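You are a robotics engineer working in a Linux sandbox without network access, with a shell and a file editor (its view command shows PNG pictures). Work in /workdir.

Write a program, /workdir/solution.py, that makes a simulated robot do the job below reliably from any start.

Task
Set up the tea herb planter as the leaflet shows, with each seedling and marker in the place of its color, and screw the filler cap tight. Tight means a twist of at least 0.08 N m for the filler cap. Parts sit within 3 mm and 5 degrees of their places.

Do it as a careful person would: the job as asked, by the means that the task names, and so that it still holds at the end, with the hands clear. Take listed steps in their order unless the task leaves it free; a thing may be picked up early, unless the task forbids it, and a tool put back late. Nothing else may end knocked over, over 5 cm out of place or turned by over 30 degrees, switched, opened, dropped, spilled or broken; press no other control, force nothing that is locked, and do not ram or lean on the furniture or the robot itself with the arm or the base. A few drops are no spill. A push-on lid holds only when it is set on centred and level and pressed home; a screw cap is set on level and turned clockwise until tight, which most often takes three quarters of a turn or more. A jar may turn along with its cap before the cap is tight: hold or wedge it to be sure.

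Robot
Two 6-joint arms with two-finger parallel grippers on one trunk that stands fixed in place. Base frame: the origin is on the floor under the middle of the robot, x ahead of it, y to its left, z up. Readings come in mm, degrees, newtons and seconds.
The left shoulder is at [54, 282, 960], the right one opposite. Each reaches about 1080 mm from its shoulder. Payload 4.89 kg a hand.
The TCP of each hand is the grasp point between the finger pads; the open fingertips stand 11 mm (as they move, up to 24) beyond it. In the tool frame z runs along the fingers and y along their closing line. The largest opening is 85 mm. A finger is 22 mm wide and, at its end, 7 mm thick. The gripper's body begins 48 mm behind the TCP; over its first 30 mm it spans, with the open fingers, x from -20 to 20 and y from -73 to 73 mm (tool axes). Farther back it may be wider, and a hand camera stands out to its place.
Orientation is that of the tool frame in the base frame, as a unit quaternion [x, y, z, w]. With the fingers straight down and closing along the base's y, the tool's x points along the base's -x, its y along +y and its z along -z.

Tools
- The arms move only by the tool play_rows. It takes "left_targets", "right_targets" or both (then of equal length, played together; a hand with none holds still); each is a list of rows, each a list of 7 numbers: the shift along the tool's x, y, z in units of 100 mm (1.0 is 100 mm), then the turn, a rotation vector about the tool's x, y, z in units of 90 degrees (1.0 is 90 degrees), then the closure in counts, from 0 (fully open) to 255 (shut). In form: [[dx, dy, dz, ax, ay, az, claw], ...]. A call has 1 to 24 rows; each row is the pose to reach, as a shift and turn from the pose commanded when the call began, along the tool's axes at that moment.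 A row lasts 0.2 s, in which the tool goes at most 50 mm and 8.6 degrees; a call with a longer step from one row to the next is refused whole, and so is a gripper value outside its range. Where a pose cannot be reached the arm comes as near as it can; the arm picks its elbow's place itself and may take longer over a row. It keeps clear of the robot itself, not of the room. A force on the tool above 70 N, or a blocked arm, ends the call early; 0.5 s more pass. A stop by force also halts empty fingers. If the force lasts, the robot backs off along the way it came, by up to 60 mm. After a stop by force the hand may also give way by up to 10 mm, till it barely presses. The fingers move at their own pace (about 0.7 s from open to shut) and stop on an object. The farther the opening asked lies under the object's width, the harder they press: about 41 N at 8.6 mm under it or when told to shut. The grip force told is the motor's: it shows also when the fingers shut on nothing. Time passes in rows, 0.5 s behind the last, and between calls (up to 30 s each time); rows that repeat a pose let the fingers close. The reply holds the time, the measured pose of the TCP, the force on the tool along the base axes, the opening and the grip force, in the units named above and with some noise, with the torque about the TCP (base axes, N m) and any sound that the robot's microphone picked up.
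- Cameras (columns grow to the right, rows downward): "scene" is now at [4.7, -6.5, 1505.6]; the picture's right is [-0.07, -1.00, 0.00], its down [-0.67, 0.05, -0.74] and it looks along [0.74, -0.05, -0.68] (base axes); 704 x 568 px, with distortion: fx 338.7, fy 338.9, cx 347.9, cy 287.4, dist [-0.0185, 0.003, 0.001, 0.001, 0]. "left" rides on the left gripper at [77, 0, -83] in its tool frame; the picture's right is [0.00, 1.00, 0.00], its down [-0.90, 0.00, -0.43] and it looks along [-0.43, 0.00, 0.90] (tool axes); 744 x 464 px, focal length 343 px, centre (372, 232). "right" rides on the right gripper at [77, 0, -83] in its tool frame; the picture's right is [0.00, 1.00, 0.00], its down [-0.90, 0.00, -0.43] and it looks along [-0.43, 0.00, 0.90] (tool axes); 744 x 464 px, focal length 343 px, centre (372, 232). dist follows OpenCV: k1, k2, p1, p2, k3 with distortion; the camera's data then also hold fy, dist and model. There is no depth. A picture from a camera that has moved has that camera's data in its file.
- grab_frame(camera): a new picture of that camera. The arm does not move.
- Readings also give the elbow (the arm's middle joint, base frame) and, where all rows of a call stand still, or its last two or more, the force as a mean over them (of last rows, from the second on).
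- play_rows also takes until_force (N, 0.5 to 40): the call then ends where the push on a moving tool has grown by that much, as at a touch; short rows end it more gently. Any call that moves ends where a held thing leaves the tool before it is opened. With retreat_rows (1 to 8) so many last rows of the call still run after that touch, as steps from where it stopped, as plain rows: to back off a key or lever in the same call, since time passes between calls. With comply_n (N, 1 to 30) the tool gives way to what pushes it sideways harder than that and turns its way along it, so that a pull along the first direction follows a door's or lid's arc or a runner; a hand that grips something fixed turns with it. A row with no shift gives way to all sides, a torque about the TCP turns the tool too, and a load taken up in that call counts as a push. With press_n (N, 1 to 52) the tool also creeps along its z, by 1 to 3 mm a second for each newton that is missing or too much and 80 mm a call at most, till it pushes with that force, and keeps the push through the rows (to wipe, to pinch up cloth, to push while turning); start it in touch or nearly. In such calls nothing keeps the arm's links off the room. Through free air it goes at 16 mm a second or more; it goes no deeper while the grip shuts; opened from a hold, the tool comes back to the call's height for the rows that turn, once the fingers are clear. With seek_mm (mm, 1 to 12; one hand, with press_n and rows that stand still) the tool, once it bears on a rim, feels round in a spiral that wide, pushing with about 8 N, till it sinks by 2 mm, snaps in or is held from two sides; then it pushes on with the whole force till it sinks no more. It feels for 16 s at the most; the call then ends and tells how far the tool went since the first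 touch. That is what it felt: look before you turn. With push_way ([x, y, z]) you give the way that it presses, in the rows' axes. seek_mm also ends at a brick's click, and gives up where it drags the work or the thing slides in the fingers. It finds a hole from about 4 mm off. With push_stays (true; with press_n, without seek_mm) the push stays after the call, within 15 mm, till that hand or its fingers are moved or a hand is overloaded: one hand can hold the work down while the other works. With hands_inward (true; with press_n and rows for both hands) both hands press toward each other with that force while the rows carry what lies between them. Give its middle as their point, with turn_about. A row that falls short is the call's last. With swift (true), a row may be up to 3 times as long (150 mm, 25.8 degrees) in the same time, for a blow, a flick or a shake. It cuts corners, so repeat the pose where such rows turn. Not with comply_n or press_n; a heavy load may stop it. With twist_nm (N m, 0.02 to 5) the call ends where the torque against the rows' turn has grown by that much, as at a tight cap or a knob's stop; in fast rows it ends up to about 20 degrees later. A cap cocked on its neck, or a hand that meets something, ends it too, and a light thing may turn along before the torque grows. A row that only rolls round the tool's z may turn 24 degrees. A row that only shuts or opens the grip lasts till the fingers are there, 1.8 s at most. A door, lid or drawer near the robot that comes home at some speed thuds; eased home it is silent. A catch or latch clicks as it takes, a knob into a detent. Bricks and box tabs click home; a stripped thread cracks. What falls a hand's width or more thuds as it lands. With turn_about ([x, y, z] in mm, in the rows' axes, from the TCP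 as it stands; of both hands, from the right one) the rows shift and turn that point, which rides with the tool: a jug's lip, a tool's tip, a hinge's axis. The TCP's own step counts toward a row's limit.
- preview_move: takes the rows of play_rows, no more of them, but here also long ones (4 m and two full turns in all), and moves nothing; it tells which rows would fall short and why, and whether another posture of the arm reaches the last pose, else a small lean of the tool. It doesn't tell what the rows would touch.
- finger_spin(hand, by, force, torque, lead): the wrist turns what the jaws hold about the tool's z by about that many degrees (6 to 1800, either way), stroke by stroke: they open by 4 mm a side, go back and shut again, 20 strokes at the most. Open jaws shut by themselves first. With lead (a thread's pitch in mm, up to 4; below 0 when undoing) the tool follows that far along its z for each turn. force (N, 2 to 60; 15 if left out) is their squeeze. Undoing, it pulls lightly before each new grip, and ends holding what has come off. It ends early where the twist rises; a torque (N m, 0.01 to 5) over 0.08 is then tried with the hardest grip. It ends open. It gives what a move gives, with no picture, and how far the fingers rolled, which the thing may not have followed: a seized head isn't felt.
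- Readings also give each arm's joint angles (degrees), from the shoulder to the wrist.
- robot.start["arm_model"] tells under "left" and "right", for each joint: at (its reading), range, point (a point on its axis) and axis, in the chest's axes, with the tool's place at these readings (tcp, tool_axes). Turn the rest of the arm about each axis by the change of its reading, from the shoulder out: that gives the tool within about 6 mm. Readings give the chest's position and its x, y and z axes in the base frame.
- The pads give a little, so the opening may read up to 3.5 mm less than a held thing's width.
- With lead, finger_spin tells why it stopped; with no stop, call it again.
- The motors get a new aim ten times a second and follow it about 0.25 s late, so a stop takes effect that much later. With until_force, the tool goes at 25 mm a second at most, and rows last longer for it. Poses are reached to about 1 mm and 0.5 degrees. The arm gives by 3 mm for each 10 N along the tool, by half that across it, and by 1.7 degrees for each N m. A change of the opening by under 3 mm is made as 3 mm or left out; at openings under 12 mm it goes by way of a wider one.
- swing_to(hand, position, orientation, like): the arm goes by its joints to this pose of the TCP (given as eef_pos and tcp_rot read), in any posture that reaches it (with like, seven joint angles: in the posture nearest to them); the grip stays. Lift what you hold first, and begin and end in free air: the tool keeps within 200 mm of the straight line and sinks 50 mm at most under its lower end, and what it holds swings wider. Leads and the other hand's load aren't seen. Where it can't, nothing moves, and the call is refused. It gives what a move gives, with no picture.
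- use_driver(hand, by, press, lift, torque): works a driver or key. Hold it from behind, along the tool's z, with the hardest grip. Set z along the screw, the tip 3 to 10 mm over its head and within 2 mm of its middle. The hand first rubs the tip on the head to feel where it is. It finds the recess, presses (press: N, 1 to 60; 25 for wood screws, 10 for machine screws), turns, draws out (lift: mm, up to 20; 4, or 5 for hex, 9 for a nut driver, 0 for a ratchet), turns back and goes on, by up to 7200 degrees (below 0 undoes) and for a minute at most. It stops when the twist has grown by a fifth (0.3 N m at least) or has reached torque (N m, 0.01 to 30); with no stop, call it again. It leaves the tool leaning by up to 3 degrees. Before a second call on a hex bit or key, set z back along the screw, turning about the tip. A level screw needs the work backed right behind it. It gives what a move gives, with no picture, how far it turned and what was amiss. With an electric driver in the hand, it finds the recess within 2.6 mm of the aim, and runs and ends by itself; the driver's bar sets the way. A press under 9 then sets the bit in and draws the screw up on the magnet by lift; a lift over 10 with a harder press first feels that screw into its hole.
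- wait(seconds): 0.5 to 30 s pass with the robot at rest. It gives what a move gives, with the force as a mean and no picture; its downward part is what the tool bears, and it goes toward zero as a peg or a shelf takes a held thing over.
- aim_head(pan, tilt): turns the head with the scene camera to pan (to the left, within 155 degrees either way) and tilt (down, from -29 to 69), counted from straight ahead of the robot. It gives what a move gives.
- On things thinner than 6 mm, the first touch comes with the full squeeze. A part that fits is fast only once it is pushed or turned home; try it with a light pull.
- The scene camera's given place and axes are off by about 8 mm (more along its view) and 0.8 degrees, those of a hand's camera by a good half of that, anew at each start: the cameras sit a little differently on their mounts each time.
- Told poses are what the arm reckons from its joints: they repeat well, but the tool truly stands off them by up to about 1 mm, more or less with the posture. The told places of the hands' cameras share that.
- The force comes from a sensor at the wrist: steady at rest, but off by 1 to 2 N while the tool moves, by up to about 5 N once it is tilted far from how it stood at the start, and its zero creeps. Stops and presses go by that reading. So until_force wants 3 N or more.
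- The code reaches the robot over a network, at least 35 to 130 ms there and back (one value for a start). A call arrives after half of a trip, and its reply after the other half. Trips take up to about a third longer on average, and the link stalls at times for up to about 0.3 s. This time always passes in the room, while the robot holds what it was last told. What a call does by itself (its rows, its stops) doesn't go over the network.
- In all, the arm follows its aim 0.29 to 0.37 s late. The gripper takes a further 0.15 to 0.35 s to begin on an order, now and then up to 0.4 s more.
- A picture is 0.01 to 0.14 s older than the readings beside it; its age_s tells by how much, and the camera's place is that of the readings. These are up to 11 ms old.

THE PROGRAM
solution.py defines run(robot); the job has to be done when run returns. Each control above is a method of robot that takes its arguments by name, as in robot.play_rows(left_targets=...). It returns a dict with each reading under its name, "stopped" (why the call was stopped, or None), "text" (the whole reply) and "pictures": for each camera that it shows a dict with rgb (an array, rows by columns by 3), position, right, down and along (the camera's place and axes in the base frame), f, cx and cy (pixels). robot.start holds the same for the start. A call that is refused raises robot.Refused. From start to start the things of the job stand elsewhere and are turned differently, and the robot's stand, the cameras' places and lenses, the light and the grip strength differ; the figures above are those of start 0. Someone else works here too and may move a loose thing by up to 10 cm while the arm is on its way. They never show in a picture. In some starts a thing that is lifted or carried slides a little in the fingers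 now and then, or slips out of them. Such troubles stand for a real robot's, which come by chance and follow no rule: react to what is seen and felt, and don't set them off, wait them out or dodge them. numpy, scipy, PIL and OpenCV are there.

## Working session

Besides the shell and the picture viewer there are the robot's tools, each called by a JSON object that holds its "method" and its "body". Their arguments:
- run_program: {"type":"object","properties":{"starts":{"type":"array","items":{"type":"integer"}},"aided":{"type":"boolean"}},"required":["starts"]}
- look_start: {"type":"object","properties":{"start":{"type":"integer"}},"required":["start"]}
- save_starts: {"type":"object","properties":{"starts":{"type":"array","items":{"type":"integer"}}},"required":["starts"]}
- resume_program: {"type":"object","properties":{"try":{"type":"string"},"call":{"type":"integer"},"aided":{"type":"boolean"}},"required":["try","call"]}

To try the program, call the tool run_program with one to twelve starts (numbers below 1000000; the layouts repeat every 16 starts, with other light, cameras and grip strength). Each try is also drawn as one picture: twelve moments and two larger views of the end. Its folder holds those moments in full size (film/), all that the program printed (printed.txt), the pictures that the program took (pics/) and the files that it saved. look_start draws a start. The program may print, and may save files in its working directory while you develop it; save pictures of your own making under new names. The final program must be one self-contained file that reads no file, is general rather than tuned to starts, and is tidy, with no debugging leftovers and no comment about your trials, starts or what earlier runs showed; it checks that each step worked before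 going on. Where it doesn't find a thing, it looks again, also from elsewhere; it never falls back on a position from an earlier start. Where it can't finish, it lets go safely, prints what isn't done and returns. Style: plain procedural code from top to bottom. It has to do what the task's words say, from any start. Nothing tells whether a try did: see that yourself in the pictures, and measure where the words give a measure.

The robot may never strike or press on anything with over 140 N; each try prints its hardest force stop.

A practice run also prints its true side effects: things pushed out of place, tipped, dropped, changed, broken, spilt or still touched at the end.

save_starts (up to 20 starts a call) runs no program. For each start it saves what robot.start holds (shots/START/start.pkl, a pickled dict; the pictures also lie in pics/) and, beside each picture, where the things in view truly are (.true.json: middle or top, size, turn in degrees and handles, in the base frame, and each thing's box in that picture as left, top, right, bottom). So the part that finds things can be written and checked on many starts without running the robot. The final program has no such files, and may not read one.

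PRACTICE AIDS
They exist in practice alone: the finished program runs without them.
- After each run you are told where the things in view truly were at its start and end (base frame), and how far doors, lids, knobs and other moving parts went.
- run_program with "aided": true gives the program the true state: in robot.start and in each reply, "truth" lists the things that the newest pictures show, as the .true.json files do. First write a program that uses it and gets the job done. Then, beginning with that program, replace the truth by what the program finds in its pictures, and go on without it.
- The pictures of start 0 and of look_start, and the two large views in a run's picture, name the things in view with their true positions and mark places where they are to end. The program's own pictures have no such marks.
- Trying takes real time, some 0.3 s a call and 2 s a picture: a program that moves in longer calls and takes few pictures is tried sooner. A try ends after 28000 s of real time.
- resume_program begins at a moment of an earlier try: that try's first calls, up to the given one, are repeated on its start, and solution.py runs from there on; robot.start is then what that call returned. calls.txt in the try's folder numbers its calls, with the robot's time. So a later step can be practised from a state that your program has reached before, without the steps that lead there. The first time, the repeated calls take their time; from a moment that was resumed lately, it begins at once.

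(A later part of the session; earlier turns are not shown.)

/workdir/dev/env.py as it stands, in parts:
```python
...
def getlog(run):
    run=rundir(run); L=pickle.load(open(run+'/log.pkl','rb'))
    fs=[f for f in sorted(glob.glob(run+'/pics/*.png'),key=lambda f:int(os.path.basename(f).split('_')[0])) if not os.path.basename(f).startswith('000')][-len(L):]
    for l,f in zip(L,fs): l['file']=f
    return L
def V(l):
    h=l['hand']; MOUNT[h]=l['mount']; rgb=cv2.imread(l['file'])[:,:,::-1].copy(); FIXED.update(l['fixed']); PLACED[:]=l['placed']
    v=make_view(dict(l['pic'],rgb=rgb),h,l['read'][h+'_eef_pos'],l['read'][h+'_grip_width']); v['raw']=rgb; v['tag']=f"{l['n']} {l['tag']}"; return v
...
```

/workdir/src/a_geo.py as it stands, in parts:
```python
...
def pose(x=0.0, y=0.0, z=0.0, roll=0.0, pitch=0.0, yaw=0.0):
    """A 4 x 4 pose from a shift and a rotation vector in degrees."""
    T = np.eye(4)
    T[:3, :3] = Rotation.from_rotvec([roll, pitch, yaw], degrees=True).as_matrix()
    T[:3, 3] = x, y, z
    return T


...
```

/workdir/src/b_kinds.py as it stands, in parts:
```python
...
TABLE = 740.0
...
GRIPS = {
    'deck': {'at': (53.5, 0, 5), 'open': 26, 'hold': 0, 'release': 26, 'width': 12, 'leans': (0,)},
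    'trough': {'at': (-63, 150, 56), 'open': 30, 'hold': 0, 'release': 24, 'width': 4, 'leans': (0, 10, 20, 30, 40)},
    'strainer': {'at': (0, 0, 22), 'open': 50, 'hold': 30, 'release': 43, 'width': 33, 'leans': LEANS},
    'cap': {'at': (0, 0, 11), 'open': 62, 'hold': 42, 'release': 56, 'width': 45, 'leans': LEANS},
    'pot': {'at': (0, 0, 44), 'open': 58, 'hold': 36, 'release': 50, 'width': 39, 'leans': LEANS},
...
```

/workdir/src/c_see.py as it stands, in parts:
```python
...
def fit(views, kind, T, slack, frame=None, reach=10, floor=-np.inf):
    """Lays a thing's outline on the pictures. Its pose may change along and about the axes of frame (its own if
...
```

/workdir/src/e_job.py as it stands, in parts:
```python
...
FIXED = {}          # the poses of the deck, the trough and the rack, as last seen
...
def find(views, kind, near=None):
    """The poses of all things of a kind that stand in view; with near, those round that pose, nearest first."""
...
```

{"method": "run_program", "body": {"starts": [7,10,12,14], "aided": true}}

```text
start 7: the program ran to its end; ended at 989 s after 580 calls; force stops 0; side effects: herb pot1 on the floor; picture: runs/023_start7/film.png
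truly, at the start (base frame, mm): planter trough middle [959.0, -74.0, 776.0], turned -86.0 degrees; planter deck middle [766.0, -63.0, 758.0], turned -90.0 degrees; filler strainer middle [937.0, 408.0, 760.0], turned -90.0 degrees; net pot middle [699.0, 199.0, 766.0], turned -88.0 degrees; net pot middle [733.0, 276.0, 766.0], turned -97.0 degrees; net pot middle [780.0, 175.0, 766.0], turned -104.0 degrees; net pot middle [810.0, 273.0, 766.0], turned -90.0 degrees; mint seedling middle [845.0, -314.0, 784.0], turned -92.0 degrees; chamomile seedling middle [733.0, -309.0, 784.0], turned -92.0 degrees; lavender seedling middle [900.0, -316.0, 784.0], turned -92.0 degrees; hibiscus seedling middle [789.0, -311.0, 784.0], turned -92.0 degrees; seedling dome middle [897.0, 157.0, 763.0], turned -76.0 degrees; seedling dome middle [888.0, 242.0, 763.0], turned -87.0 degrees; seedling dome middle [1071.0, 189.0, 763.0], turned -94.0 degrees; seedling dome middle [888.0, 325.0, 763.0], turned -111.0 degrees; mint marker middle [786.0, -374.0, 767.0], turned -92.0 degrees
truly, at the end (base frame, mm): planter trough middle [959.0, -74.0, 776.0], turned -86.0 degrees; planter deck middle [766.0, -63.0, 758.0], turned -90.0 degrees; filler strainer middle [937.0, 408.0, 760.0], turned -90.0 degrees; net pot middle [678.0, 308.0, 25.0], turned 22.0 degrees; net pot middle [737.0, 267.0, 766.0], turned -102.0 degrees; net pot middle [843.0, 177.0, 766.0], turned -114.0 degrees; net pot middle [816.0, 267.0, 766.0], turned -91.0 degrees; mint seedling middle [845.0, -314.0, 784.0], turned -92.0 degrees; chamomile seedling middle [733.0, -309.0, 784.0], turned -92.0 degrees; lavender seedling middle [900.0, -316.0, 784.0], turned -92.0 degrees; hibiscus seedling middle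 [789.0, -311.0, 784.0], turned -92.0 degrees; seedling dome middle [902.0, 157.0, 763.0], turned -76.0 degrees; seedling dome middle [888.0, 242.0, 763.0], turned -87.0 degrees; seedling dome middle [1071.0, 189.0, 763.0], turned -94.0 degrees; seedling dome middle [888.0, 325.0, 763.0], turned -111.0 degrees; mint marker middle [786.0, -374.0, 767.0], turned -92.0 degrees
54 lifts #6A lift t123 [  59.   11. -110.    0.] w36.0; #16B back t306 [ -55.   53. -103.  158.] w28.1; #21A lift t394 [   1.   -1. -109.    1.] w36.3; e it was sent: out of reach; e it was sent: out of reach; e it was sent: out of reach; e it was sent: out of reach
placed 0 cpu 1

start 10: the program ran to its end; ended at 1065 s after 576 calls; force stops 0; side effects: none; picture: runs/023_start10/film.png
truly, at the start (base frame, mm): planter trough middle [955.0, -48.0, 776.0], turned -92.0 degrees; planter deck middle [776.0, -52.0, 758.0], turned -93.0 degrees; filler strainer middle [755.0, 370.0, 760.0], turned -110.0 degrees; net pot middle [717.0, 186.0, 766.0], turned -103.0 degrees; net pot middle [714.0, 298.0, 766.0], turned -84.0 degrees; net pot middle [805.0, 198.0, 766.0], turned -91.0 degrees; net pot middle [810.0, 273.0, 766.0], turned -90.0 degrees; mint seedling middle [831.0, -296.0, 784.0], turned -86.0 degrees; chamomile seedling middle [719.0, -303.0, 784.0], turned -86.0 degrees; lavender seedling middle [887.0, -292.0, 784.0], turned -86.0 degrees; hibiscus seedling middle [775.0, -300.0, 784.0], turned -86.0 degrees; seedling dome middle [882.0, 197.0, 763.0], turned -86.0 degrees; seedling dome middle [885.0, 291.0, 763.0], turned -100.0 degrees; seedling dome middle [951.0, 182.0, 763.0], turned -86.0 degrees; seedling dome middle [1034.0, 243.0, 763.0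], turned -110.0 degrees; mint marker middle [779.0, -363.0, 767.0], turned -86.0 degrees
truly, at the end (base frame, mm): planter trough middle [955.0, -48.0, 776.0], turned -92.0 degrees; planter deck middle [776.0, -52.0, 758.0], turned -93.0 degrees; filler strainer middle [755.0, 370.0, 760.0], turned -110.0 degrees; net pot middle [717.0, 183.0, 766.0], turned -101.0 degrees; net pot middle [715.0, 301.0, 766.0], turned -86.0 degrees; net pot middle [781.0, 217.0, 766.0], turned -90.0 degrees; net pot middle [810.0, 274.0, 766.0], turned -90.0 degrees; mint seedling middle [831.0, -296.0, 784.0], turned -86.0 degrees; chamomile seedling middle [719.0, -303.0, 784.0], turned -86.0 degrees; lavender seedling middle [887.0, -292.0, 784.0], turned -86.0 degrees; hibiscus seedling middle [775.0, -300.0, 784.0], turned -86.0 degrees; seedling dome middle [882.0, 197.0, 763.0], turned -86.0 degrees; seedling dome middle [885.0, 291.0, 763.0], turned -100.0 degrees; seedling dome middle [951.0, 182.0, 763.0], turned -86.0 degrees; seedling dome middle [1034.0, 243.0, 763.0], turned -110.0 degrees; mint marker middle [779.0, -363.0, 767.0], turned -86.0 degrees
54 lifts #2C down t58 [-1. -0. -4.  0.] w51.1; #14C lift t290 [ -24.   22. -110.    0.] w49.7; #38C lift t755 [ 0.  0. -3.  0.] w51.1
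placed 0 cpu 1

start 12: the program ran to its end; ended at 1079 s after 574 calls; force stops 0; side effects: none; picture: runs/023_start12/film.png
truly, at the start (base frame, mm): planter trough middle [934.0, -64.0, 776.0], turned -95.0 degrees; planter deck middle [761.0, -47.0, 758.0], turned -89.0 degrees; filler strainer middle [785.0, 372.0, 760.0], turned -104.0 degrees; net pot middle [722.0, 177.0, 766.0], turned -92.0 degrees; net pot middle [704.0, 317.0, 766.0], turned -101.0 degrees; net pot middle [803.0, 198.0, 766.0], turned -100.0 degrees; net pot middle [810.0, 273.0, 766.0], turned -90.0 degrees; mint seedling middle [890.0, -325.0, 784.0], turned -71.0 degrees; chamomile seedling middle [784.0, -361.0, 784.0], turned -71.0 degrees; lavender seedling middle [943.0, -307.0, 784.0], turned -71.0 degrees; hibiscus seedling middle [837.0, -343.0, 784.0], turned -71.0 degrees; seedling dome middle [887.0, 198.0, 763.0], turned -87.0 degrees; seedling dome middle [886.0, 287.0, 763.0], turned -86.0 degrees; seedling dome middle [1063.0, 182.0, 763.0], turned -64.0 degrees; seedling dome middle [1010.0, 292.0, 763.0], turned -92.0 degrees; mint marker middle [857.0, -403.0, 767.0], turned -71.0 degrees
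truly, at the end (base frame, mm): planter trough middle [934.0, -64.0, 776.0], turned -95.0 degrees; planter deck middle [761.0, -47.0, 758.0], turned -89.0 degrees; filler strainer middle [785.0, 372.0, 760.0], turned -104.0 degrees; net pot middle [726.0, 177.0, 766.0], turned -79.0 degrees; net pot middle [715.0, 379.0, 762.0], turned 134.0 degrees; net pot middle [834.0, 149.0, 762.0], turned 7.0 degrees; net pot middle [813.0, 269.0, 766.0], turned -90.0 degrees; mint seedling middle [890.0, -325.0, 784.0], turned -71.0 degrees; chamomile seedling middle [784.0, -361.0, 784.0], turned -71.0 degrees; lavender seedling middle [943.0, -307.0, 784.0], turned -71.0 degrees; hibiscus seedling middle [837.0, -343.0, 784.0], turned -71.0 degrees; seedling dome middle [887.0, 198.0, 763.0], turned -87.0 degrees; seedling dome middle [886.0, 287.0, 763.0], turned -86.0 degrees; seedling dome middle [1063.0, 182.0, 763.0], turned -64.0 degrees; seedling dome middle [1010.0, 292.0, 763.0], turned -92.0 degrees; mint marker middle [857.0, -403.0, 767.0], turned -71.0 degrees
54 lifts #14C lift t291 [  30.  -47. -112.   74.] w49.2; #15A go t306 [ 0.  1. -4.  1.] w38.4; #15A back t308 [ -12.    9. -107.    6.] w36.1; #20C down t405 [  2.  -2. -12.   0.] w49.7; #40B down t811 [ 0. -0.  2.  0.] w36.1
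placed 0 cpu 1

start 14: the program ran to its end; ended at 1020 s after 571 calls; force stops 0; side effects: none; picture: runs/023_start14/film.png
truly, at the start (base frame, mm): planter trough middle [952.0, -68.0, 776.0], turned -91.0 degrees; planter deck middle [760.0, -42.0, 758.0], turned -92.0 degrees; filler strainer middle [769.0, 366.0, 760.0], turned -103.0 degrees; net pot middle [727.0, 189.0, 766.0], turned -108.0 degrees; net pot middle [730.0, 282.0, 766.0], turned -77.0 degrees; net pot middle [814.0, 185.0, 766.0], turned -92.0 degrees; net pot middle [821.0, 276.0, 766.0], turned -87.0 degrees; mint seedling middle [864.0, -334.0, 784.0], turned -73.0 degrees; chamomile seedling middle [757.0, -367.0, 784.0], turned -73.0 degrees; lavender seedling middle [917.0, -318.0, 784.0], turned -73.0 degrees; hibiscus seedling middle [810.0, -351.0, 784.0], turned -73.0 degrees; seedling dome middle [888.0, 172.0, 763.0], turned -94.0 degrees; seedling dome middle [896.0, 249.0, 763.0], turned -94.0 degrees; seedling dome middle [975.0, 160.0, 763.0], turned -96.0 degrees; seedling dome middle [1036.0, 305.0, 763.0], turned -77.0 degrees; mint marker middle [829.0, -411.0, 767.0], turned -73.0 degrees
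truly, at the end (base frame, mm): planter trough middle [952.0, -68.0, 776.0], turned -91.0 degrees; planter deck middle [760.0, -42.0, 758.0], turned -92.0 degrees; filler strainer middle [769.0, 366.0, 760.0], turned -103.0 degrees; net pot middle [726.0, 193.0, 766.0], turned -101.0 degrees; net pot middle [732.0, 279.0, 766.0], turned -79.0 degrees; net pot middle [773.0, 195.0, 762.0], turned -81.0 degrees; net pot middle [863.0, 328.0, 766.0], turned -85.0 degrees; mint seedling middle [864.0, -334.0, 784.0], turned -73.0 degrees; chamomile seedling middle [757.0, -367.0, 784.0], turned -73.0 degrees; lavender seedling middle [917.0, -318.0, 784.0], turned -73.0 degrees; hibiscus seedling middle [810.0, -351.0, 784.0], turned -73.0 degrees; seedling dome middle [888.0, 172.0, 763.0], turned -94.0 degrees; seedling dome middle [896.0, 249.0, 763.0], turned -94.0 degrees; seedling dome middle [975.0, 160.0, 763.0], turned -96.0 degrees; seedling dome middle [1036.0, 305.0, 763.0], turned -77.0 degrees; mint marker middle [829.0, -411.0, 767.0], turned -73.0 degrees
54 lifts #3A lift t68 [  39.   52. -112.    0.] w36.4; e it was sent: out of reach; e it was sent: out of reach; e it was sent: out of reach; e it was sent: out of reach; e it was sent: out of reach; e it was sent: out of reach; e it was sent: out of reach; e it was sent: out of reach; #42A lift t809 [ -36.    6. -114.   74.] w34.8; e it was sent: out of reach; e it was sent: out of reach; e it was sent: out of reach; e it was sent: out of reach
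placed 0 cpu 1
```

```bash
cd /workdir
cp -r src src_v1; cat > dev/t11.py <<'E'
exec(open('/workdir/dev/env.py').read())
import collections
E=collections.defaultdict(list); S=collections.defaultdict(list)
for r in sorted(glob.glob('/workdir/runs/020_*'))+['014_start0','014_start2']:
    L=getlog(r)
    for i,l in enumerate(L):
        kind=l['tag'].split(':')[-1]; k=kind.split()[-1]
        if l['tag'].startswith('take') and k not in('deck','trough'):
            v=V(l); near=pose(*v['tool'][:2,3],TABLE); f=find([v],kind,near)
            if f:
                t=min(l['truth'],key=lambda t:norm(t['centre'][:2]-f[0][:2,3])); d=f[0][:2,3]-t['centre'][:2]
                if norm(d)<6:
                    a=f[0][:2,3]-v['eye'][:2,3]; a/=norm(a); E[k].append([d@a,d@[-a[1],a[0]]])
        if l['tag'].startswith('set_down') and l['read'][l['hand']+'_grip_width']>GRIPS[k]['width']+4 and i+1<len(L) and len(L[i+1]['placed'])>len(l['placed']):
            v=V(l); seat=L[i+1]['placed'][-1][1]; T=FIXED['deck']@seat
            floor=820+{'seedling':13,'strainer':12,'cap':12}.get(k,-1)
            U,s=fit([v],kind,T,[3,3,0,0,0,0],reach=6,floor=floor); a=T[:2,3]-v['eye'][:2,3]; a/=norm(a); d=U[:2,3]-T[:2,3]
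            S[k].append([s,d@a,d@[-a[1],a[0]]])
np.set_printoptions(precision=2)
for k in E: print('take',k,len(E[k]),np.mean(E[k],0),np.std(E[k],0))
for k in S: a=np.array(S[k]); print('seat',k,len(a),np.sort(a[:,0])[:6],np.median(a[:,0]).round(2),a[:,1:].mean(0),a[:,1:].std(0),abs(a[:,1:]).max(0))
E
python3 dev/t11.py
```

```text
take strainer 11 [0.77 0.27] [0.61 0.92]
take pot 36 [0.44 0.22] [0.45 0.55]
take seedling 37 [ 1.72 -0.17] [0.41 0.52]
take dome 37 [0.11 0.21] [0.67 0.59]
take marker 13 [ 0.7 -0.2] [0.57 0.27]
seat strainer 9 [0.93 0.95 0.98 1.   1.   1.  ] 1.0 [0.26 0.41] [0.51 0.62] [1.22 1.27]
seat cap 9 [0.55 0.56 0.56 0.56 0.58 0.58] 0.58 [-2.53  0.09] [0.46 0.16] [3.07 0.37]
seat pot 36 [0.91 0.91 0.93 0.95 0.95 0.98] 1.0 [ 0.13 -0.12] [0.43 0.34] [1.04 0.91]
seat seedling 36 [0.   0.74 0.75 0.76 0.78 0.78] 0.91 [-0.58  0.16] [0.49 0.42] [1.62 1.28]
seat dome 36 [0.28 0.28 0.36 0.37 0.37 0.38] 0.57 [ 1.2  -0.08] [1.23 0.6 ] [3.52 1.92]
seat marker 26 [0.74 0.84 0.85 0.87 0.88 0.89] 0.93 [-0.09 -0.03] [0.51 0.35] [1.17 0.69]
```

```bash
cd /workdir; ls; cat dev/build.sh; cat src/a_geo.py src/b_kinds.py
```

```text
dev
pics
runs
shots
solution.py
src
src_v1
start0
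v
#!/bin/bash
cd /workdir; cat src/a_geo.py src/b_kinds.py src/c_see.py src/d_move.py src/e_job.py > solution.py
[ "$1" = final ] || cat src/z_dev.py >> solution.py
python3 -c "import ast;ast.parse(open('solution.py').read())" && wc -l solution.py; python3 -m pyflakes solution.py 2>/dev/null
import cv2
import numpy as np
from numpy.linalg import inv, norm
from scipy.optimize import least_squares
from scipy.spatial import ConvexHull
from scipy.spatial.transform import Rotation


# ---------------------------------------------------------------- poses and shapes

def pose(x=0.0, y=0.0, z=0.0, roll=0.0, pitch=0.0, yaw=0.0):
    """A 4 x 4 pose from a shift and a rotation vector in degrees."""
    T = np.eye(4)
    T[:3, :3] = Rotation.from_rotvec([roll, pitch, yaw], degrees=True).as_matrix()
    T[:3, 3] = x, y, z
    return T


def put(T, points):
    return np.asarray(points, float) @ T[:3, :3].T + T[:3, 3]


def turn_of(T):
    return Rotation.from_matrix(T[:3, :3]).as_rotvec(degrees=True)


def yaw_of(T):
    return np.degrees(np.arctan2(T[1, 0], T[0, 0]))


def wrap(angle):
    return (angle + 180) % 360 - 180


def fingers_down(yaw, lean=0.0):
    """The tool pointing down; with a positive lean the fingers point toward the yaw."""
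    return pose(yaw=yaw) @ pose(pitch=180 - lean)


def lathe(*profile, at=(0, 0)):
    """Points on a round body, from its (radius, height) corners."""
    rings = [profile[0]]
    for a, b in zip(profile, profile[1:]):
        rings += list(np.linspace(a, b, int(abs(b[1] - a[1]) // 5) + 2)[1:])
    a = np.linspace(0, 2 * np.pi, 40, endpoint=False)
    return np.vstack([np.c_[at[0] + r * np.cos(a), at[1] + r * np.sin(a), 0 * a + z] for r, z in rings])


def block(xs, ys, zs, step=4.0):
    """Points along the edges of a box, from its ranges."""
    axes = [np.linspace(a, b, int(np.ceil((b - a) / step)) + 1) for a, b in (xs, ys, zs)]
    grid = np.stack(np.meshgrid(*axes), -1).reshape(-1, 3)
    return grid[((grid == grid.min(0)) | (grid == grid.max(0))).sum(1) >= 2]


# ---------------------------------------------------------------- the kit, in mm

TABLE = 740.0
HERBS = ['green', 'yellow', 'purple', 'red']     # the leaflet's order, from the left
ROWS = [136.7, 67.8, -1.0, -69.9]                # their places along the deck
NECK = (24.0, -138.0)
GAUGE_HOLE = (-37.0, -138.0)

# Ranges of brightness, red over green and blue over green, as logarithms, once the table's colour is evened out.
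TABLE_RGB = np.array([105.0, 124.0, 143.0])
COLOURS = {
    'white': [(0.35, 2), (-0.04, 0.08), (-0.12, 0.02)],
    'orange': [(-1.3, 0.3), (0.32, 0.75), (-0.45, -0.1)],
    'wood': [(-0.6, 0.4), (0.12, 0.26), (-0.42, -0.22)],
    'black': [(-3, -0.55), (-0.07, 0.03), (-0.02, 0.08)],
    'slate': [(-1.6, -0.35), (-0.07, 0.05), (-0.05, 0.08)],
    'grey': [(-0.3, 0.2), (-0.06, -0.02), (0.03, 0.07)],
    'clear': [(0.08, 0.5), (-0.12, -0.05), (0.01, 0.07)],
    'blue': [(-1.0, 0.3), (-0.7, -0.28), (0.32, 0.65)],
    'green': [(-0.8, 0.3), (-0.85, -0.42), (-0.5, -0.25)],
    'yellow': [(-0.7, 0.5), (0.0, 0.26), (-1.3, -0.56)],
    'purple': [(-0.7, 0.4), (0.12, 0.32), (0.3, 0.68)],
    'red': [(-0.9, 0.2), (0.68, 1.15), (-0.06, 0.18)],
    'soil': [(-1.8, -0.75), (0.08, 0.24), (-0.18, -0.05)],
}

DECK_RIM = np.array([p for p in block((-65, 65), (-180, 180), (0, 0))
                     if (abs(p[0]) < 58 or abs(p[1]) < 173) and (p[0] < 60 or abs(p[1]) > 45)])

# A shape is a list of convex pieces: (points, colour, whether it is a hole).
SHAPES = {
    'deck': [(DECK_RIM, 'white', False), (lathe((7.6, 0), at=GAUGE_HOLE)[::2], 'white', True)]
            + [(lathe((20.8, 0), at=(8, y)), 'white', True) for y in ROWS]
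            + [(block((-47, -41), (y - 6.6, y + 6.6), (0, 0), 1.5), 'white', True) for y in ROWS],
    'trough': [(np.array([p for p in block((-65, 65), (-180, 180), (2, 71)) if abs(p[0]) < 58 or abs(p[1]) < 173]),
                'orange', False)],
    'rack': [(block((-115, 115), (-85, 85), (0, 23)), 'wood', False)],
    'pot': [(lathe((27, 40), (27, 42.5)), 'black', False),
            (lathe((15.5, 0), (19.7, 40), (20.5, 53)), 'black', False)],
    'dome': [(lathe((24.5, 0), (24.5, 38), (17.8, 47)), 'clear', False)],
    'cap': [(lathe((22.6, 0), (22.6, 27)), 'blue', False)],
    'strainer': [(lathe((16.5, 28), (16.5, 30)), 'grey', False),
                 (lathe((11.7, 0), (13, 28)), 'slate', False)],
    'gauge': [(lathe((11, 61.5), (11, 65)), 'slate', False),
              (lathe((7, 0), (7, 61.5)), 'slate', False)],
}
for herb in HERBS:
    SHAPES[herb + ' seedling'] = [(lathe((15.5, 48), (15.5, 58.5)), herb, False),
                                  (lathe((12, 0), (13, 48)), 'soil', False)]
    SHAPES[herb + ' marker'] = [(block((-2.5, 2.5), (-21, 21), (22, 44), 2.0), herb, False),
                                (block((-2.5, 2.5), (-6, 6), (4, 22), 2.0), herb, False)]

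# What the hand has to keep clear of, beyond those outlines.
BODIES = {kind: [np.vstack([points for points, _, _ in pieces])] for kind, pieces in SHAPES.items()}
BODIES['deck'] += [block((47.5, 59.5), (-35, 35), (0, 20)), lathe((18.7, 0), (18.7, 12), at=NECK)]
BODIES['gauge'] = [lathe((11, 0), (11, 65), (7, 66), (7, 105))]
for herb in HERBS:
    BODIES[herb + ' seedling'] = [lathe((12, 0), (15.5, 48), (15.5, 78))]

# How each thing is taken: where the fingertips go, in its own frame; the opening asked on the way to it, for holding
# it and for letting go; the opening that it leaves; and by how much the hand may lean.
LEANS = (0, 10, 20, 30, -20, -30, -45, -55)
GRIPS = {
    'deck': {'at': (53.5, 0, 5), 'open': 26, 'hold': 0, 'release': 26, 'width': 12, 'leans': (0,)},
    'trough': {'at': (-63, 150, 56), 'open': 30, 'hold': 0, 'release': 24, 'width': 4, 'leans': (0, 10, 20, 30, 40)},
    'strainer': {'at': (0, 0, 22), 'open': 50, 'hold': 30, 'release': 43, 'width': 33, 'leans': LEANS},
    'cap': {'at': (0, 0, 11), 'open': 62, 'hold': 42, 'release': 56, 'width': 45, 'leans': LEANS},
    'pot': {'at': (0, 0, 44), 'open': 58, 'hold': 36, 'release': 50, 'width': 39, 'leans': LEANS},
    'seedling': {'at': (0, 0, 50.5), 'open': 48, 'hold': 29.7, 'release': 40, 'width': 30, 'leans': LEANS},
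    'dome': {'at': (0, 0, 20), 'open': 66, 'hold': 44.5, 'release': 57, 'width': 48.5, 'leans': LEANS},
    'marker': {'at': (0, 0, 33), 'open': 24, 'hold': 0, 'release': 14, 'width': 5, 'leans': LEANS},
    'gauge': {'at': (0, 0, 70), 'open': 32, 'hold': 10, 'release': 24, 'width': 14, 'leans': LEANS},
}
```

```bash
cd /workdir; cat src/c_see.py src/d_move.py
```

```text
# ---------------------------------------------------------------- seeing

CAMERA = pose(77, 0, -83, pitch=-25.54) @ pose(yaw=90)      # a hand's camera in its tool frame
MOUNT = {'left': np.eye(4), 'right': np.eye(4)}             # how each camera really sits on its mount
GAIN = {'left': np.ones(3), 'right': np.ones(3)}


def tip_depth(width):
    """How far the fingertips stand beyond the TCP."""
    return np.interp(width, [25, 38.5, 52.4, 65, 85], [24.2, 23, 21, 18, 11])


def finger_boxes(width):
    """The fingers and their linkages as ranges in the tool frame."""
    tip, w = tip_depth(width), width / 2
    left = [((-11, 11), (w, w + 7), (tip - 6, tip)),
            ((-11, 11), (w, w + 14), (tip - 40, tip - 6)),
            ((-14, 14), (w - 4, w + 25), (tip - 56, tip - 40)),
            ((-16, 16), (w - 4, min(w + 45, 75)), (-62, tip - 56))]
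    return left + [(xs, (-ys[1], -ys[0]), zs) for xs, ys, zs in left]


def project(view, points, eye=None):
    p = put(inv(view['eye'] if eye is None else eye), points)
    return view['f'] * p[..., :2] / np.maximum(p[..., 2:], 5) + view['centre']


def sample(image, uv):
    """Values of an image between its pixels; zero outside of it."""
    uv = np.clip(uv, -9, 2000).astype(np.float32)
    return cv2.remap(image, uv[..., 0], uv[..., 1], cv2.INTER_LINEAR)


def behind(view, bodies, margin=4):
    """The view without the parts of the picture that these convex bodies cover."""
    free = view['free'].copy()
    for points in bodies:
        hull = cv2.convexHull(np.clip(project(view, points), -3000, 3000).astype(np.int32))
        cv2.fillConvexPoly(free, hull, 0)
        cv2.polylines(free, [hull], True, 0, 2 * margin)
    return dict(view, free=free)


def make_view(picture, hand, tcp, width):
    """A hand camera's picture with its pose, its evened colours and the part that the fingers leave free."""
    rgb = picture['rgb'].astype(np.float32)
    r, g, b = cv2.split(rgb)
    table = (b > 1.15 * r) & (b < 2 * r) & (g > r) & (b > g) & (b > 50)
    if table.sum() > 8000:
        GAIN[hand] = TABLE_RGB / np.median(rgb[table], axis=0)
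    burnt = cv2.GaussianBlur(rgb, (0, 0), 0.8).min(2) > 228
    rgb = (rgb * GAIN[hand]).astype(np.float32)
    r, g, b = cv2.split(np.log(cv2.GaussianBlur(rgb, (0, 0), 0.8) + 8))
    tool = pose(*tcp)
    axes = np.array([picture['right'], picture['down'], picture['along']]).T
    tool[:3, :3] = Rotation.from_matrix(axes @ CAMERA[:3, :3].T).as_matrix()
    view = {'tool': tool, 'eye': tool @ CAMERA @ MOUNT[hand], 'f': picture['f'], 'rgb': rgb, 'burnt': burnt, 'likes': {},
            'centre': np.array([picture['cx'], picture['cy']]) - 0.5, 'free': np.ones(r.shape, np.float32),
            'tones': [(r + g + b) / 3 - np.log(TABLE_RGB + 8).mean(), r - g, b - g]}
    return behind(view, [put(tool, block(*box, step=99)) for box in finger_boxes(width)])


def likeness(view, colour):
    """How much each pixel looks like a colour, from 0 to 1."""
    if colour not in view['likes']:
        off = sum((np.maximum(np.maximum(low - tone, tone - high), 0) / soft) ** 2
                  for tone, (low, high), soft in zip(view['tones'], COLOURS[colour], (0.12, 0.03, 0.03)))
        view['likes'][colour] = np.where(view['burnt'], colour == 'white', np.exp(-off)).astype(np.float32)
    return view['likes'][colour]


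def outline(view, kind, T, floor=-np.inf):
    """The edges that a thing at pose T shows: per piece its points, their pixels, outward normals and colour."""
    pieces = []
    for points, colour, hole in SHAPES[kind]:
        points = points[put(T, points)[:, 2] > floor]
        if len(points) > 8:
            uv = project(view, put(T, points))
            distance = norm(put(T, points.mean(0)) - view['eye'][:3, 3])
            pieces.append((points, uv, ConvexHull(uv, qhull_options='QJ').equations, colour, hole, distance))
    edges = []
    for points, uv, sides, colour, hole, distance in pieces:
        gap = uv @ sides[:, :2].T + sides[:, 2]
        shown = gap.max(1) > -0.2
        normal = np.exp(4 * (gap - gap.max(1, keepdims=True))) @ sides[:, :2]
        normal *= (-1 if hole else 1) / (norm(normal, axis=1, keepdims=True) + 1e-9)
        if np.ptp(points[:, 2]) == 0:       # of a flat face, only the edges that hide their own side wall
            shown &= ((project(view, put(T, points - [0, 0, 10])) - uv) * normal).sum(1) < 0
        for _, other_uv, other, other_colour, other_hole, other_distance in pieces:
            if other_uv is not uv and not hole and not other_hole and (other_colour == colour or other_distance < distance):
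                shown &= (uv @ other[:, :2].T + other[:, 2]).max(1) > 0.5
        if shown.any():
            edges.append((points[shown], uv[shown], normal[shown], colour))
    return edges


def match(view, kind, T, reach, floor=-np.inf):
    """Seeks each edge point within reach pixels: points, found pixels, normals, and how many were sought."""
    steps = np.arange(-reach - 3, reach + 3.1, 0.5)
    found, sought = [(np.zeros((0, 3)), np.zeros((0, 2)), np.zeros((0, 2)))], 0
    for points, uv, normal, colour in outline(view, kind, T, floor):
        line = uv[:, None] + steps[:, None] * normal[:, None]
        rgb, like, free = (sample(image, line) for image in (view['rgb'], likeness(view, colour), view['free']))
        slope = norm(rgb[:, 8:-4] - rgb[:, 4:-8], axis=2)
        drop = np.maximum(like[:, :-12], like[:, 2:-10]) - np.minimum(like[:, 12:], like[:, 10:-2])
        score = slope * np.clip(drop, 0, 0.6) * (free[:, :-12] > 0.99) * (free[:, 12:] > 0.99)
        best = (score * np.exp(-(steps[6:-6] / (reach + 2)) ** 2)).argmax(1)[:, None]
        near = abs(np.arange(slope.shape[1]) - best) <= 4
        weight = np.maximum(slope - 0.6 * (slope * near).max(1, keepdims=True), 0) * near + 1e-9
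        shift = weight @ steps[6:-6] / weight.sum(1)
        seen = free[:, len(steps) // 2 - 6:len(steps) // 2 + 7].min(1) > 0.99
        good = seen & (score.max(1) > 3)
        found.append((points[good], (uv + shift[:, None] * normal)[good], normal[good]))
        sought += seen.sum()
    return [np.vstack(column) for column in zip(*found)] + [sought]


def misses(view, matched, T, eye=None):
    points, uv, normal, _ = matched
    return ((project(view, put(T, points), eye) - uv) * normal).sum(1)


def fit(views, kind, T, slack, frame=None, reach=10, floor=-np.inf):
    """Lays a thing's outline on the pictures. Its pose may change along and about the axes of frame (its own if
    none is given) by about slack. Returns the pose and the share of the outline that lies on edges."""
    frame = T if frame is None else frame
    rest = inv(frame) @ T
    slack = np.array(slack, float)
    free = slack > 0

    def moved(q):
        change = np.zeros(6)
        change[free] = q[:-1] * slack[free]
        return frame @ pose(*change) @ rest

    def errors(q):
        return np.concatenate([misses(v, m, moved(q)) + 0.2 * q[-1] for v, m in zip(views, matched)] + [q])

    q = np.zeros(free.sum() + 1)        # the last one lets blur swell the outline
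    for span in (reach, reach, reach // 2 + 1, 4, 3):
        matched = [match(view, kind, moved(q), span, floor) for view in views]
        q = least_squares(errors, q, loss='soft_l1', f_scale=0.15 * span, max_nfev=12).x
    on_edge = (abs(errors(q)[:-len(q)]) < 1.5).sum()
    return moved(q), on_edge / max(sum(m[3] for m in matched), 16)


def search(views, kind, rest, xs, ys, yaws=(0,), step=2.5, floor=-np.inf):
    """Likely poses of a thing within the ranges xs and ys, best first. It stands or lies as in the pose rest. Level by
    level, the pictures are laid on a plan of the table and compared with the thing's cross-section."""
    pad = int(max(norm(put(rest, points)[:, :2], axis=1).max() for points, _, _ in SHAPES[kind]) / step) + 8
    x, y = np.meshgrid(*(np.arange(a - pad * step, b + pad * step, step) for a, b in (xs, ys)))
    top = max(put(rest, points)[:, 2].max() for points, _, _ in SHAPES[kind])
    bottom = max(floor, min(put(rest, points)[:, 2].min() for points, _, _ in SHAPES[kind]))
    colour = SHAPES[kind][0][1]
    total, count = np.zeros((len(yaws),) + x.shape, np.float32), 0
    for z in np.linspace(top - 1, bottom + 1, 4) if top > bottom + 2 else [top]:
        slices = [(p[abs(put(rest, p)[:, 2] - z) < 4], hole) for p, c, hole in SHAPES[kind] if c == colour]
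        slices = [(p, hole) for p, hole in slices if len(p)]
        if not slices:
            continue
        like, seen = 0, 0
        for view in views:
            uv = project(view, np.dstack([x, y, 0 * x + z]))
            like = like + sample(likeness(view, colour) * view['free'], uv)
            seen = seen + sample(view['free'], uv)
        plan = ((like + 0.03) / (seen + 0.1)).astype(np.float32)
        for k, yaw in enumerate(yaws):
            mask = np.zeros((2 * pad + 1,) * 2, np.float32)
            for points, hole in slices:
                corners = np.round(put(pose(yaw=yaw) @ rest, points)[:, :2] / step + pad).astype(np.int32)
                cv2.fillConvexPoly(mask, cv2.convexHull(corners), 0 if hole else 1)
            rim = cv2.dilate(mask, np.ones((9, 9))) - mask
            total[k] += cv2.filter2D(plan, -1, mask / mask.sum() - 0.6 * rim / rim.sum())
        count += 1
    score = (total.max(0) / count)[pad:-pad, pad:-pad]
    peaks = np.argwhere((score > 0.2) & (score == cv2.dilate(score, np.ones((9, 9)))))
    peaks = sorted(peaks, key=lambda ij: -score[tuple(ij)])
    return [pose(x[i, j], y[i, j], yaw=yaws[total[:, i, j].argmax()]) @ rest for i, j in np.reshape(peaks, (-1, 2))[:12] + pad]


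def calibrate(hand, views, deck):
    """Finds how the camera sits on its mount from pictures of the deck; returns the deck's pose and the mean miss."""
    matched = []
    for view in views:
        T = deck
        for reach in (20, 8):
            T, _ = fit([view], 'deck', T, [8, 8, 8, 1, 1, 1], view['eye'], reach)
        matched.append(match(view, 'deck', T, 3))

    def errors(q):
        rows = [misses(v, m, deck @ pose(*q[6:12]), v['eye'] @ pose(*q[:6])) + q[12] for v, m in zip(views, matched)]
        return np.concatenate(rows + [q / [8, 8, 8, 1, 1, 1, 50, 50, 0.1, 0.1, 0.1, 20, 1]])

    result = least_squares(errors, np.zeros(13), loss='soft_l1', f_scale=0.4)
    MOUNT[hand] = MOUNT[hand] @ pose(*result.x[:6])
    return deck @ pose(*result.x[6:12]), np.median(abs(result.fun))


# ---------------------------------------------------------------- moving

READINGS = {}
OPENING = {'left': 85.0, 'right': 85.0}
CLEAR = TABLE + 148          # above everything on the table
SIDE = {'left': 1, 'right': -1}
HAND_BOXES = [((-20, 20), (-40, 40), (-62, -48)), ((-20, 20), (-75, 75), (-95, -62)), ((-40, 40), (-40, 40), (-250, -95)),
              ((64, 100), (-14, 14), (-117, -81)), ((-56, -28), (-15, 15), (-122, -81))]


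class Trouble(Exception):
    """A step that did not work."""


def tool_pose(hand):
    T = pose(*READINGS[hand + '_eef_pos'])
    T[:3, :3] = Rotation.from_quat(READINGS[hand + '_tcp_rot']).as_matrix()
    return T


def arm_state(hand, tool):
    """The arm's heading, its stretch from shoulder to wrist and its wrist's roll at a pose of the tool."""
    wrist = put(tool, [0, 0, -242]) - [60, 420 * SIDE[hand], 960]
    heading = np.arctan2(wrist[1], wrist[0]) + SIDE[hand] * np.arcsin(134 / norm(wrist[:2]))
    across = np.array([-np.sin(heading), np.cos(heading), 0])
    link = np.cross(tool[:3, 2], across)
    link /= norm(link)
    roll = np.arctan2(link @ tool[:3, 1], -link @ tool[:3, 0])
    return np.degrees(heading), norm(wrist - 100 * link + 134 * SIDE[hand] * across), np.degrees(roll)


def reachable(hand, tool):
    _, stretch, roll = arm_state(hand, tool)
    return stretch < 803 and abs(roll) < 166


def drawn_in(hand, tool):
    """The pose, brought toward the shoulder as far as needed to be in easy reach."""
    while arm_state(hand, tool)[1] > 790:
        tool = pose(*0.01 * ([60, 420 * SIDE[hand]] - tool[:2, 3])) @ tool
    return tool


def yaw_and_lean(hand, tool):
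    """As for fingers_down, with the yaw counted the way that the wrist can turn."""
    heading = arm_state(hand, tool)[0]
    yaw = heading + wrap(np.degrees(np.arctan2(-tool[0, 1], tool[1, 1])) - heading)
    ahead, _, up = put(pose(yaw=-yaw), tool[:3, 2])
    return np.array([yaw, np.degrees(np.arctan2(ahead, -up))])


def at_height(T, z):
    return pose(z=z - T[2, 3]) @ T


def play(robot, hand, path, **options):
    start = inv(tool_pose(hand))
    claw = int(round(255 * (1 - OPENING[hand] / 85)))
    rows = [[*((start @ T)[:3, 3] / 100).tolist(), *(turn_of(start @ T) / 90).tolist(), claw] for T in path]
    READINGS.update(robot.play_rows(**{hand + '_targets': rows}, **options))
    return READINGS['stopped']


def move(robot, hand, *stops, step=40.0, **options):
    """Goes straight from stop to stop. Returns True if a touch that was asked for ended the move early."""
    path = [tool_pose(hand)]
    for stop in stops:
        start = path[-1]
        shift, turn = stop[:3, 3] - start[:3, 3], turn_of(inv(start) @ stop)
        count = int(max(norm(shift) / step, norm(turn) / 7.5)) + 1
        path += [pose(*shift * k / count) @ start @ pose(0, 0, 0, *turn * k / count) for k in range(1, count + 1)]
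    path = path[1:] + path[-1:]
    for first in range(0, len(path), 22):
        rows = path[first:first + 22]
        stopped = play(robot, hand, rows, **options)
        if stopped and options:
            return True
        miss = norm(tool_pose(hand)[:3, 3] - rows[-1][:3, 3])
        if miss > 15:
            raise Trouble(f'the {hand} hand did not get where it was sent: {stopped or "out of reach"}')
    if miss > 2.5 and not options:
        play(robot, hand, path[-2:])
    return False


def settle(robot, hand, tool):
    """Goes to a pose and takes out what error is left."""
    for _ in range(3):
        move(robot, hand, tool, step=20)
        error = inv(tool) @ tool_pose(hand)
        if norm(error[:3, 3]) < 0.35 and norm(turn_of(error)) < 0.25:
            return


def travel(robot, hand, tool, hang=30.0):
    """Goes to a pose by way of the free air. What the hand holds hangs that far under its TCP."""
    now = tool_pose(hand)
    height = CLEAR + hang
    if now[2, 3] < height - 3:
        move(robot, hand, at_height(now, height), step=25)
        now = tool_pose(hand)
    goal = at_height(tool, max(tool[2, 3], height))
    start, end = (np.r_[T[:3, 3], yaw_and_lean(hand, T)] for T in (now, goal))
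    stops = []
    for k in np.linspace(0, 1, int(norm(end - start) / 120 + abs(end[3] - start[3]) / 40) + 2)[1:-1]:
        x, y, z, yaw, lean = start + k * (end - start)
        stops.append(drawn_in(hand, pose(x, y, z) @ fingers_down(yaw, lean)))
    move(robot, hand, *stops, goal)
    if goal[2, 3] > tool[2, 3]:
        move(robot, hand, tool, step=25)


def set_fingers(robot, hand, width):
    """Opens or shuts the fingers; returns the opening that they came to."""
    if width != OPENING[hand]:
        OPENING[hand] = width
        for _ in range(3):
            if not play(robot, hand, [tool_pose(hand)] * 2):
                break
    return READINGS[hand + '_grip_width']


def look(robot, hand):
    picture = robot.grab_frame(camera=hand)['pictures'][hand]
    return make_view(picture, hand, READINGS[hand + '_eef_pos'], READINGS[hand + '_grip_width'])


def park(robot, hand):
    travel(robot, hand, pose(640, 420 * SIDE[hand], 1000) @ fingers_down(0))


def room(tool, width, points):
    """How near the hand comes to any of these points."""
    boxes = np.array(finger_boxes(width) + HAND_BOXES)
    p = put(inv(tool), points)[:, None]
    return norm(np.maximum(np.maximum(boxes[..., 0] - p, p - boxes[..., 1]), 0), axis=2).min()


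def bodies_of(things):
    return [put(T, points) for kind, T in things for points in BODIES[kind]]


def best_pose(hand, tools, width, bodies, hang):
    """Of these poses of the tool, the one in reach that has the most room, with its cost."""
    bodies = [b for b in bodies if norm(b - tools[0][:3, 3], axis=1).min() < 160]
    best = (np.inf, None)
    for tool in tools:
        if reachable(hand, tool) and reachable(hand, at_height(tool, CLEAR + hang)):
            cost = abs(yaw_and_lean(hand, tool)[0]) / 30
            for points in bodies:
                if cost < best[0]:
                    gap = room(tool, width, points)
                    cost += max(0, 12 - gap) ** 2 + 500 * (gap < 1.5)
            if cost < best[0]:
                best = (cost, tool)
    return best
```

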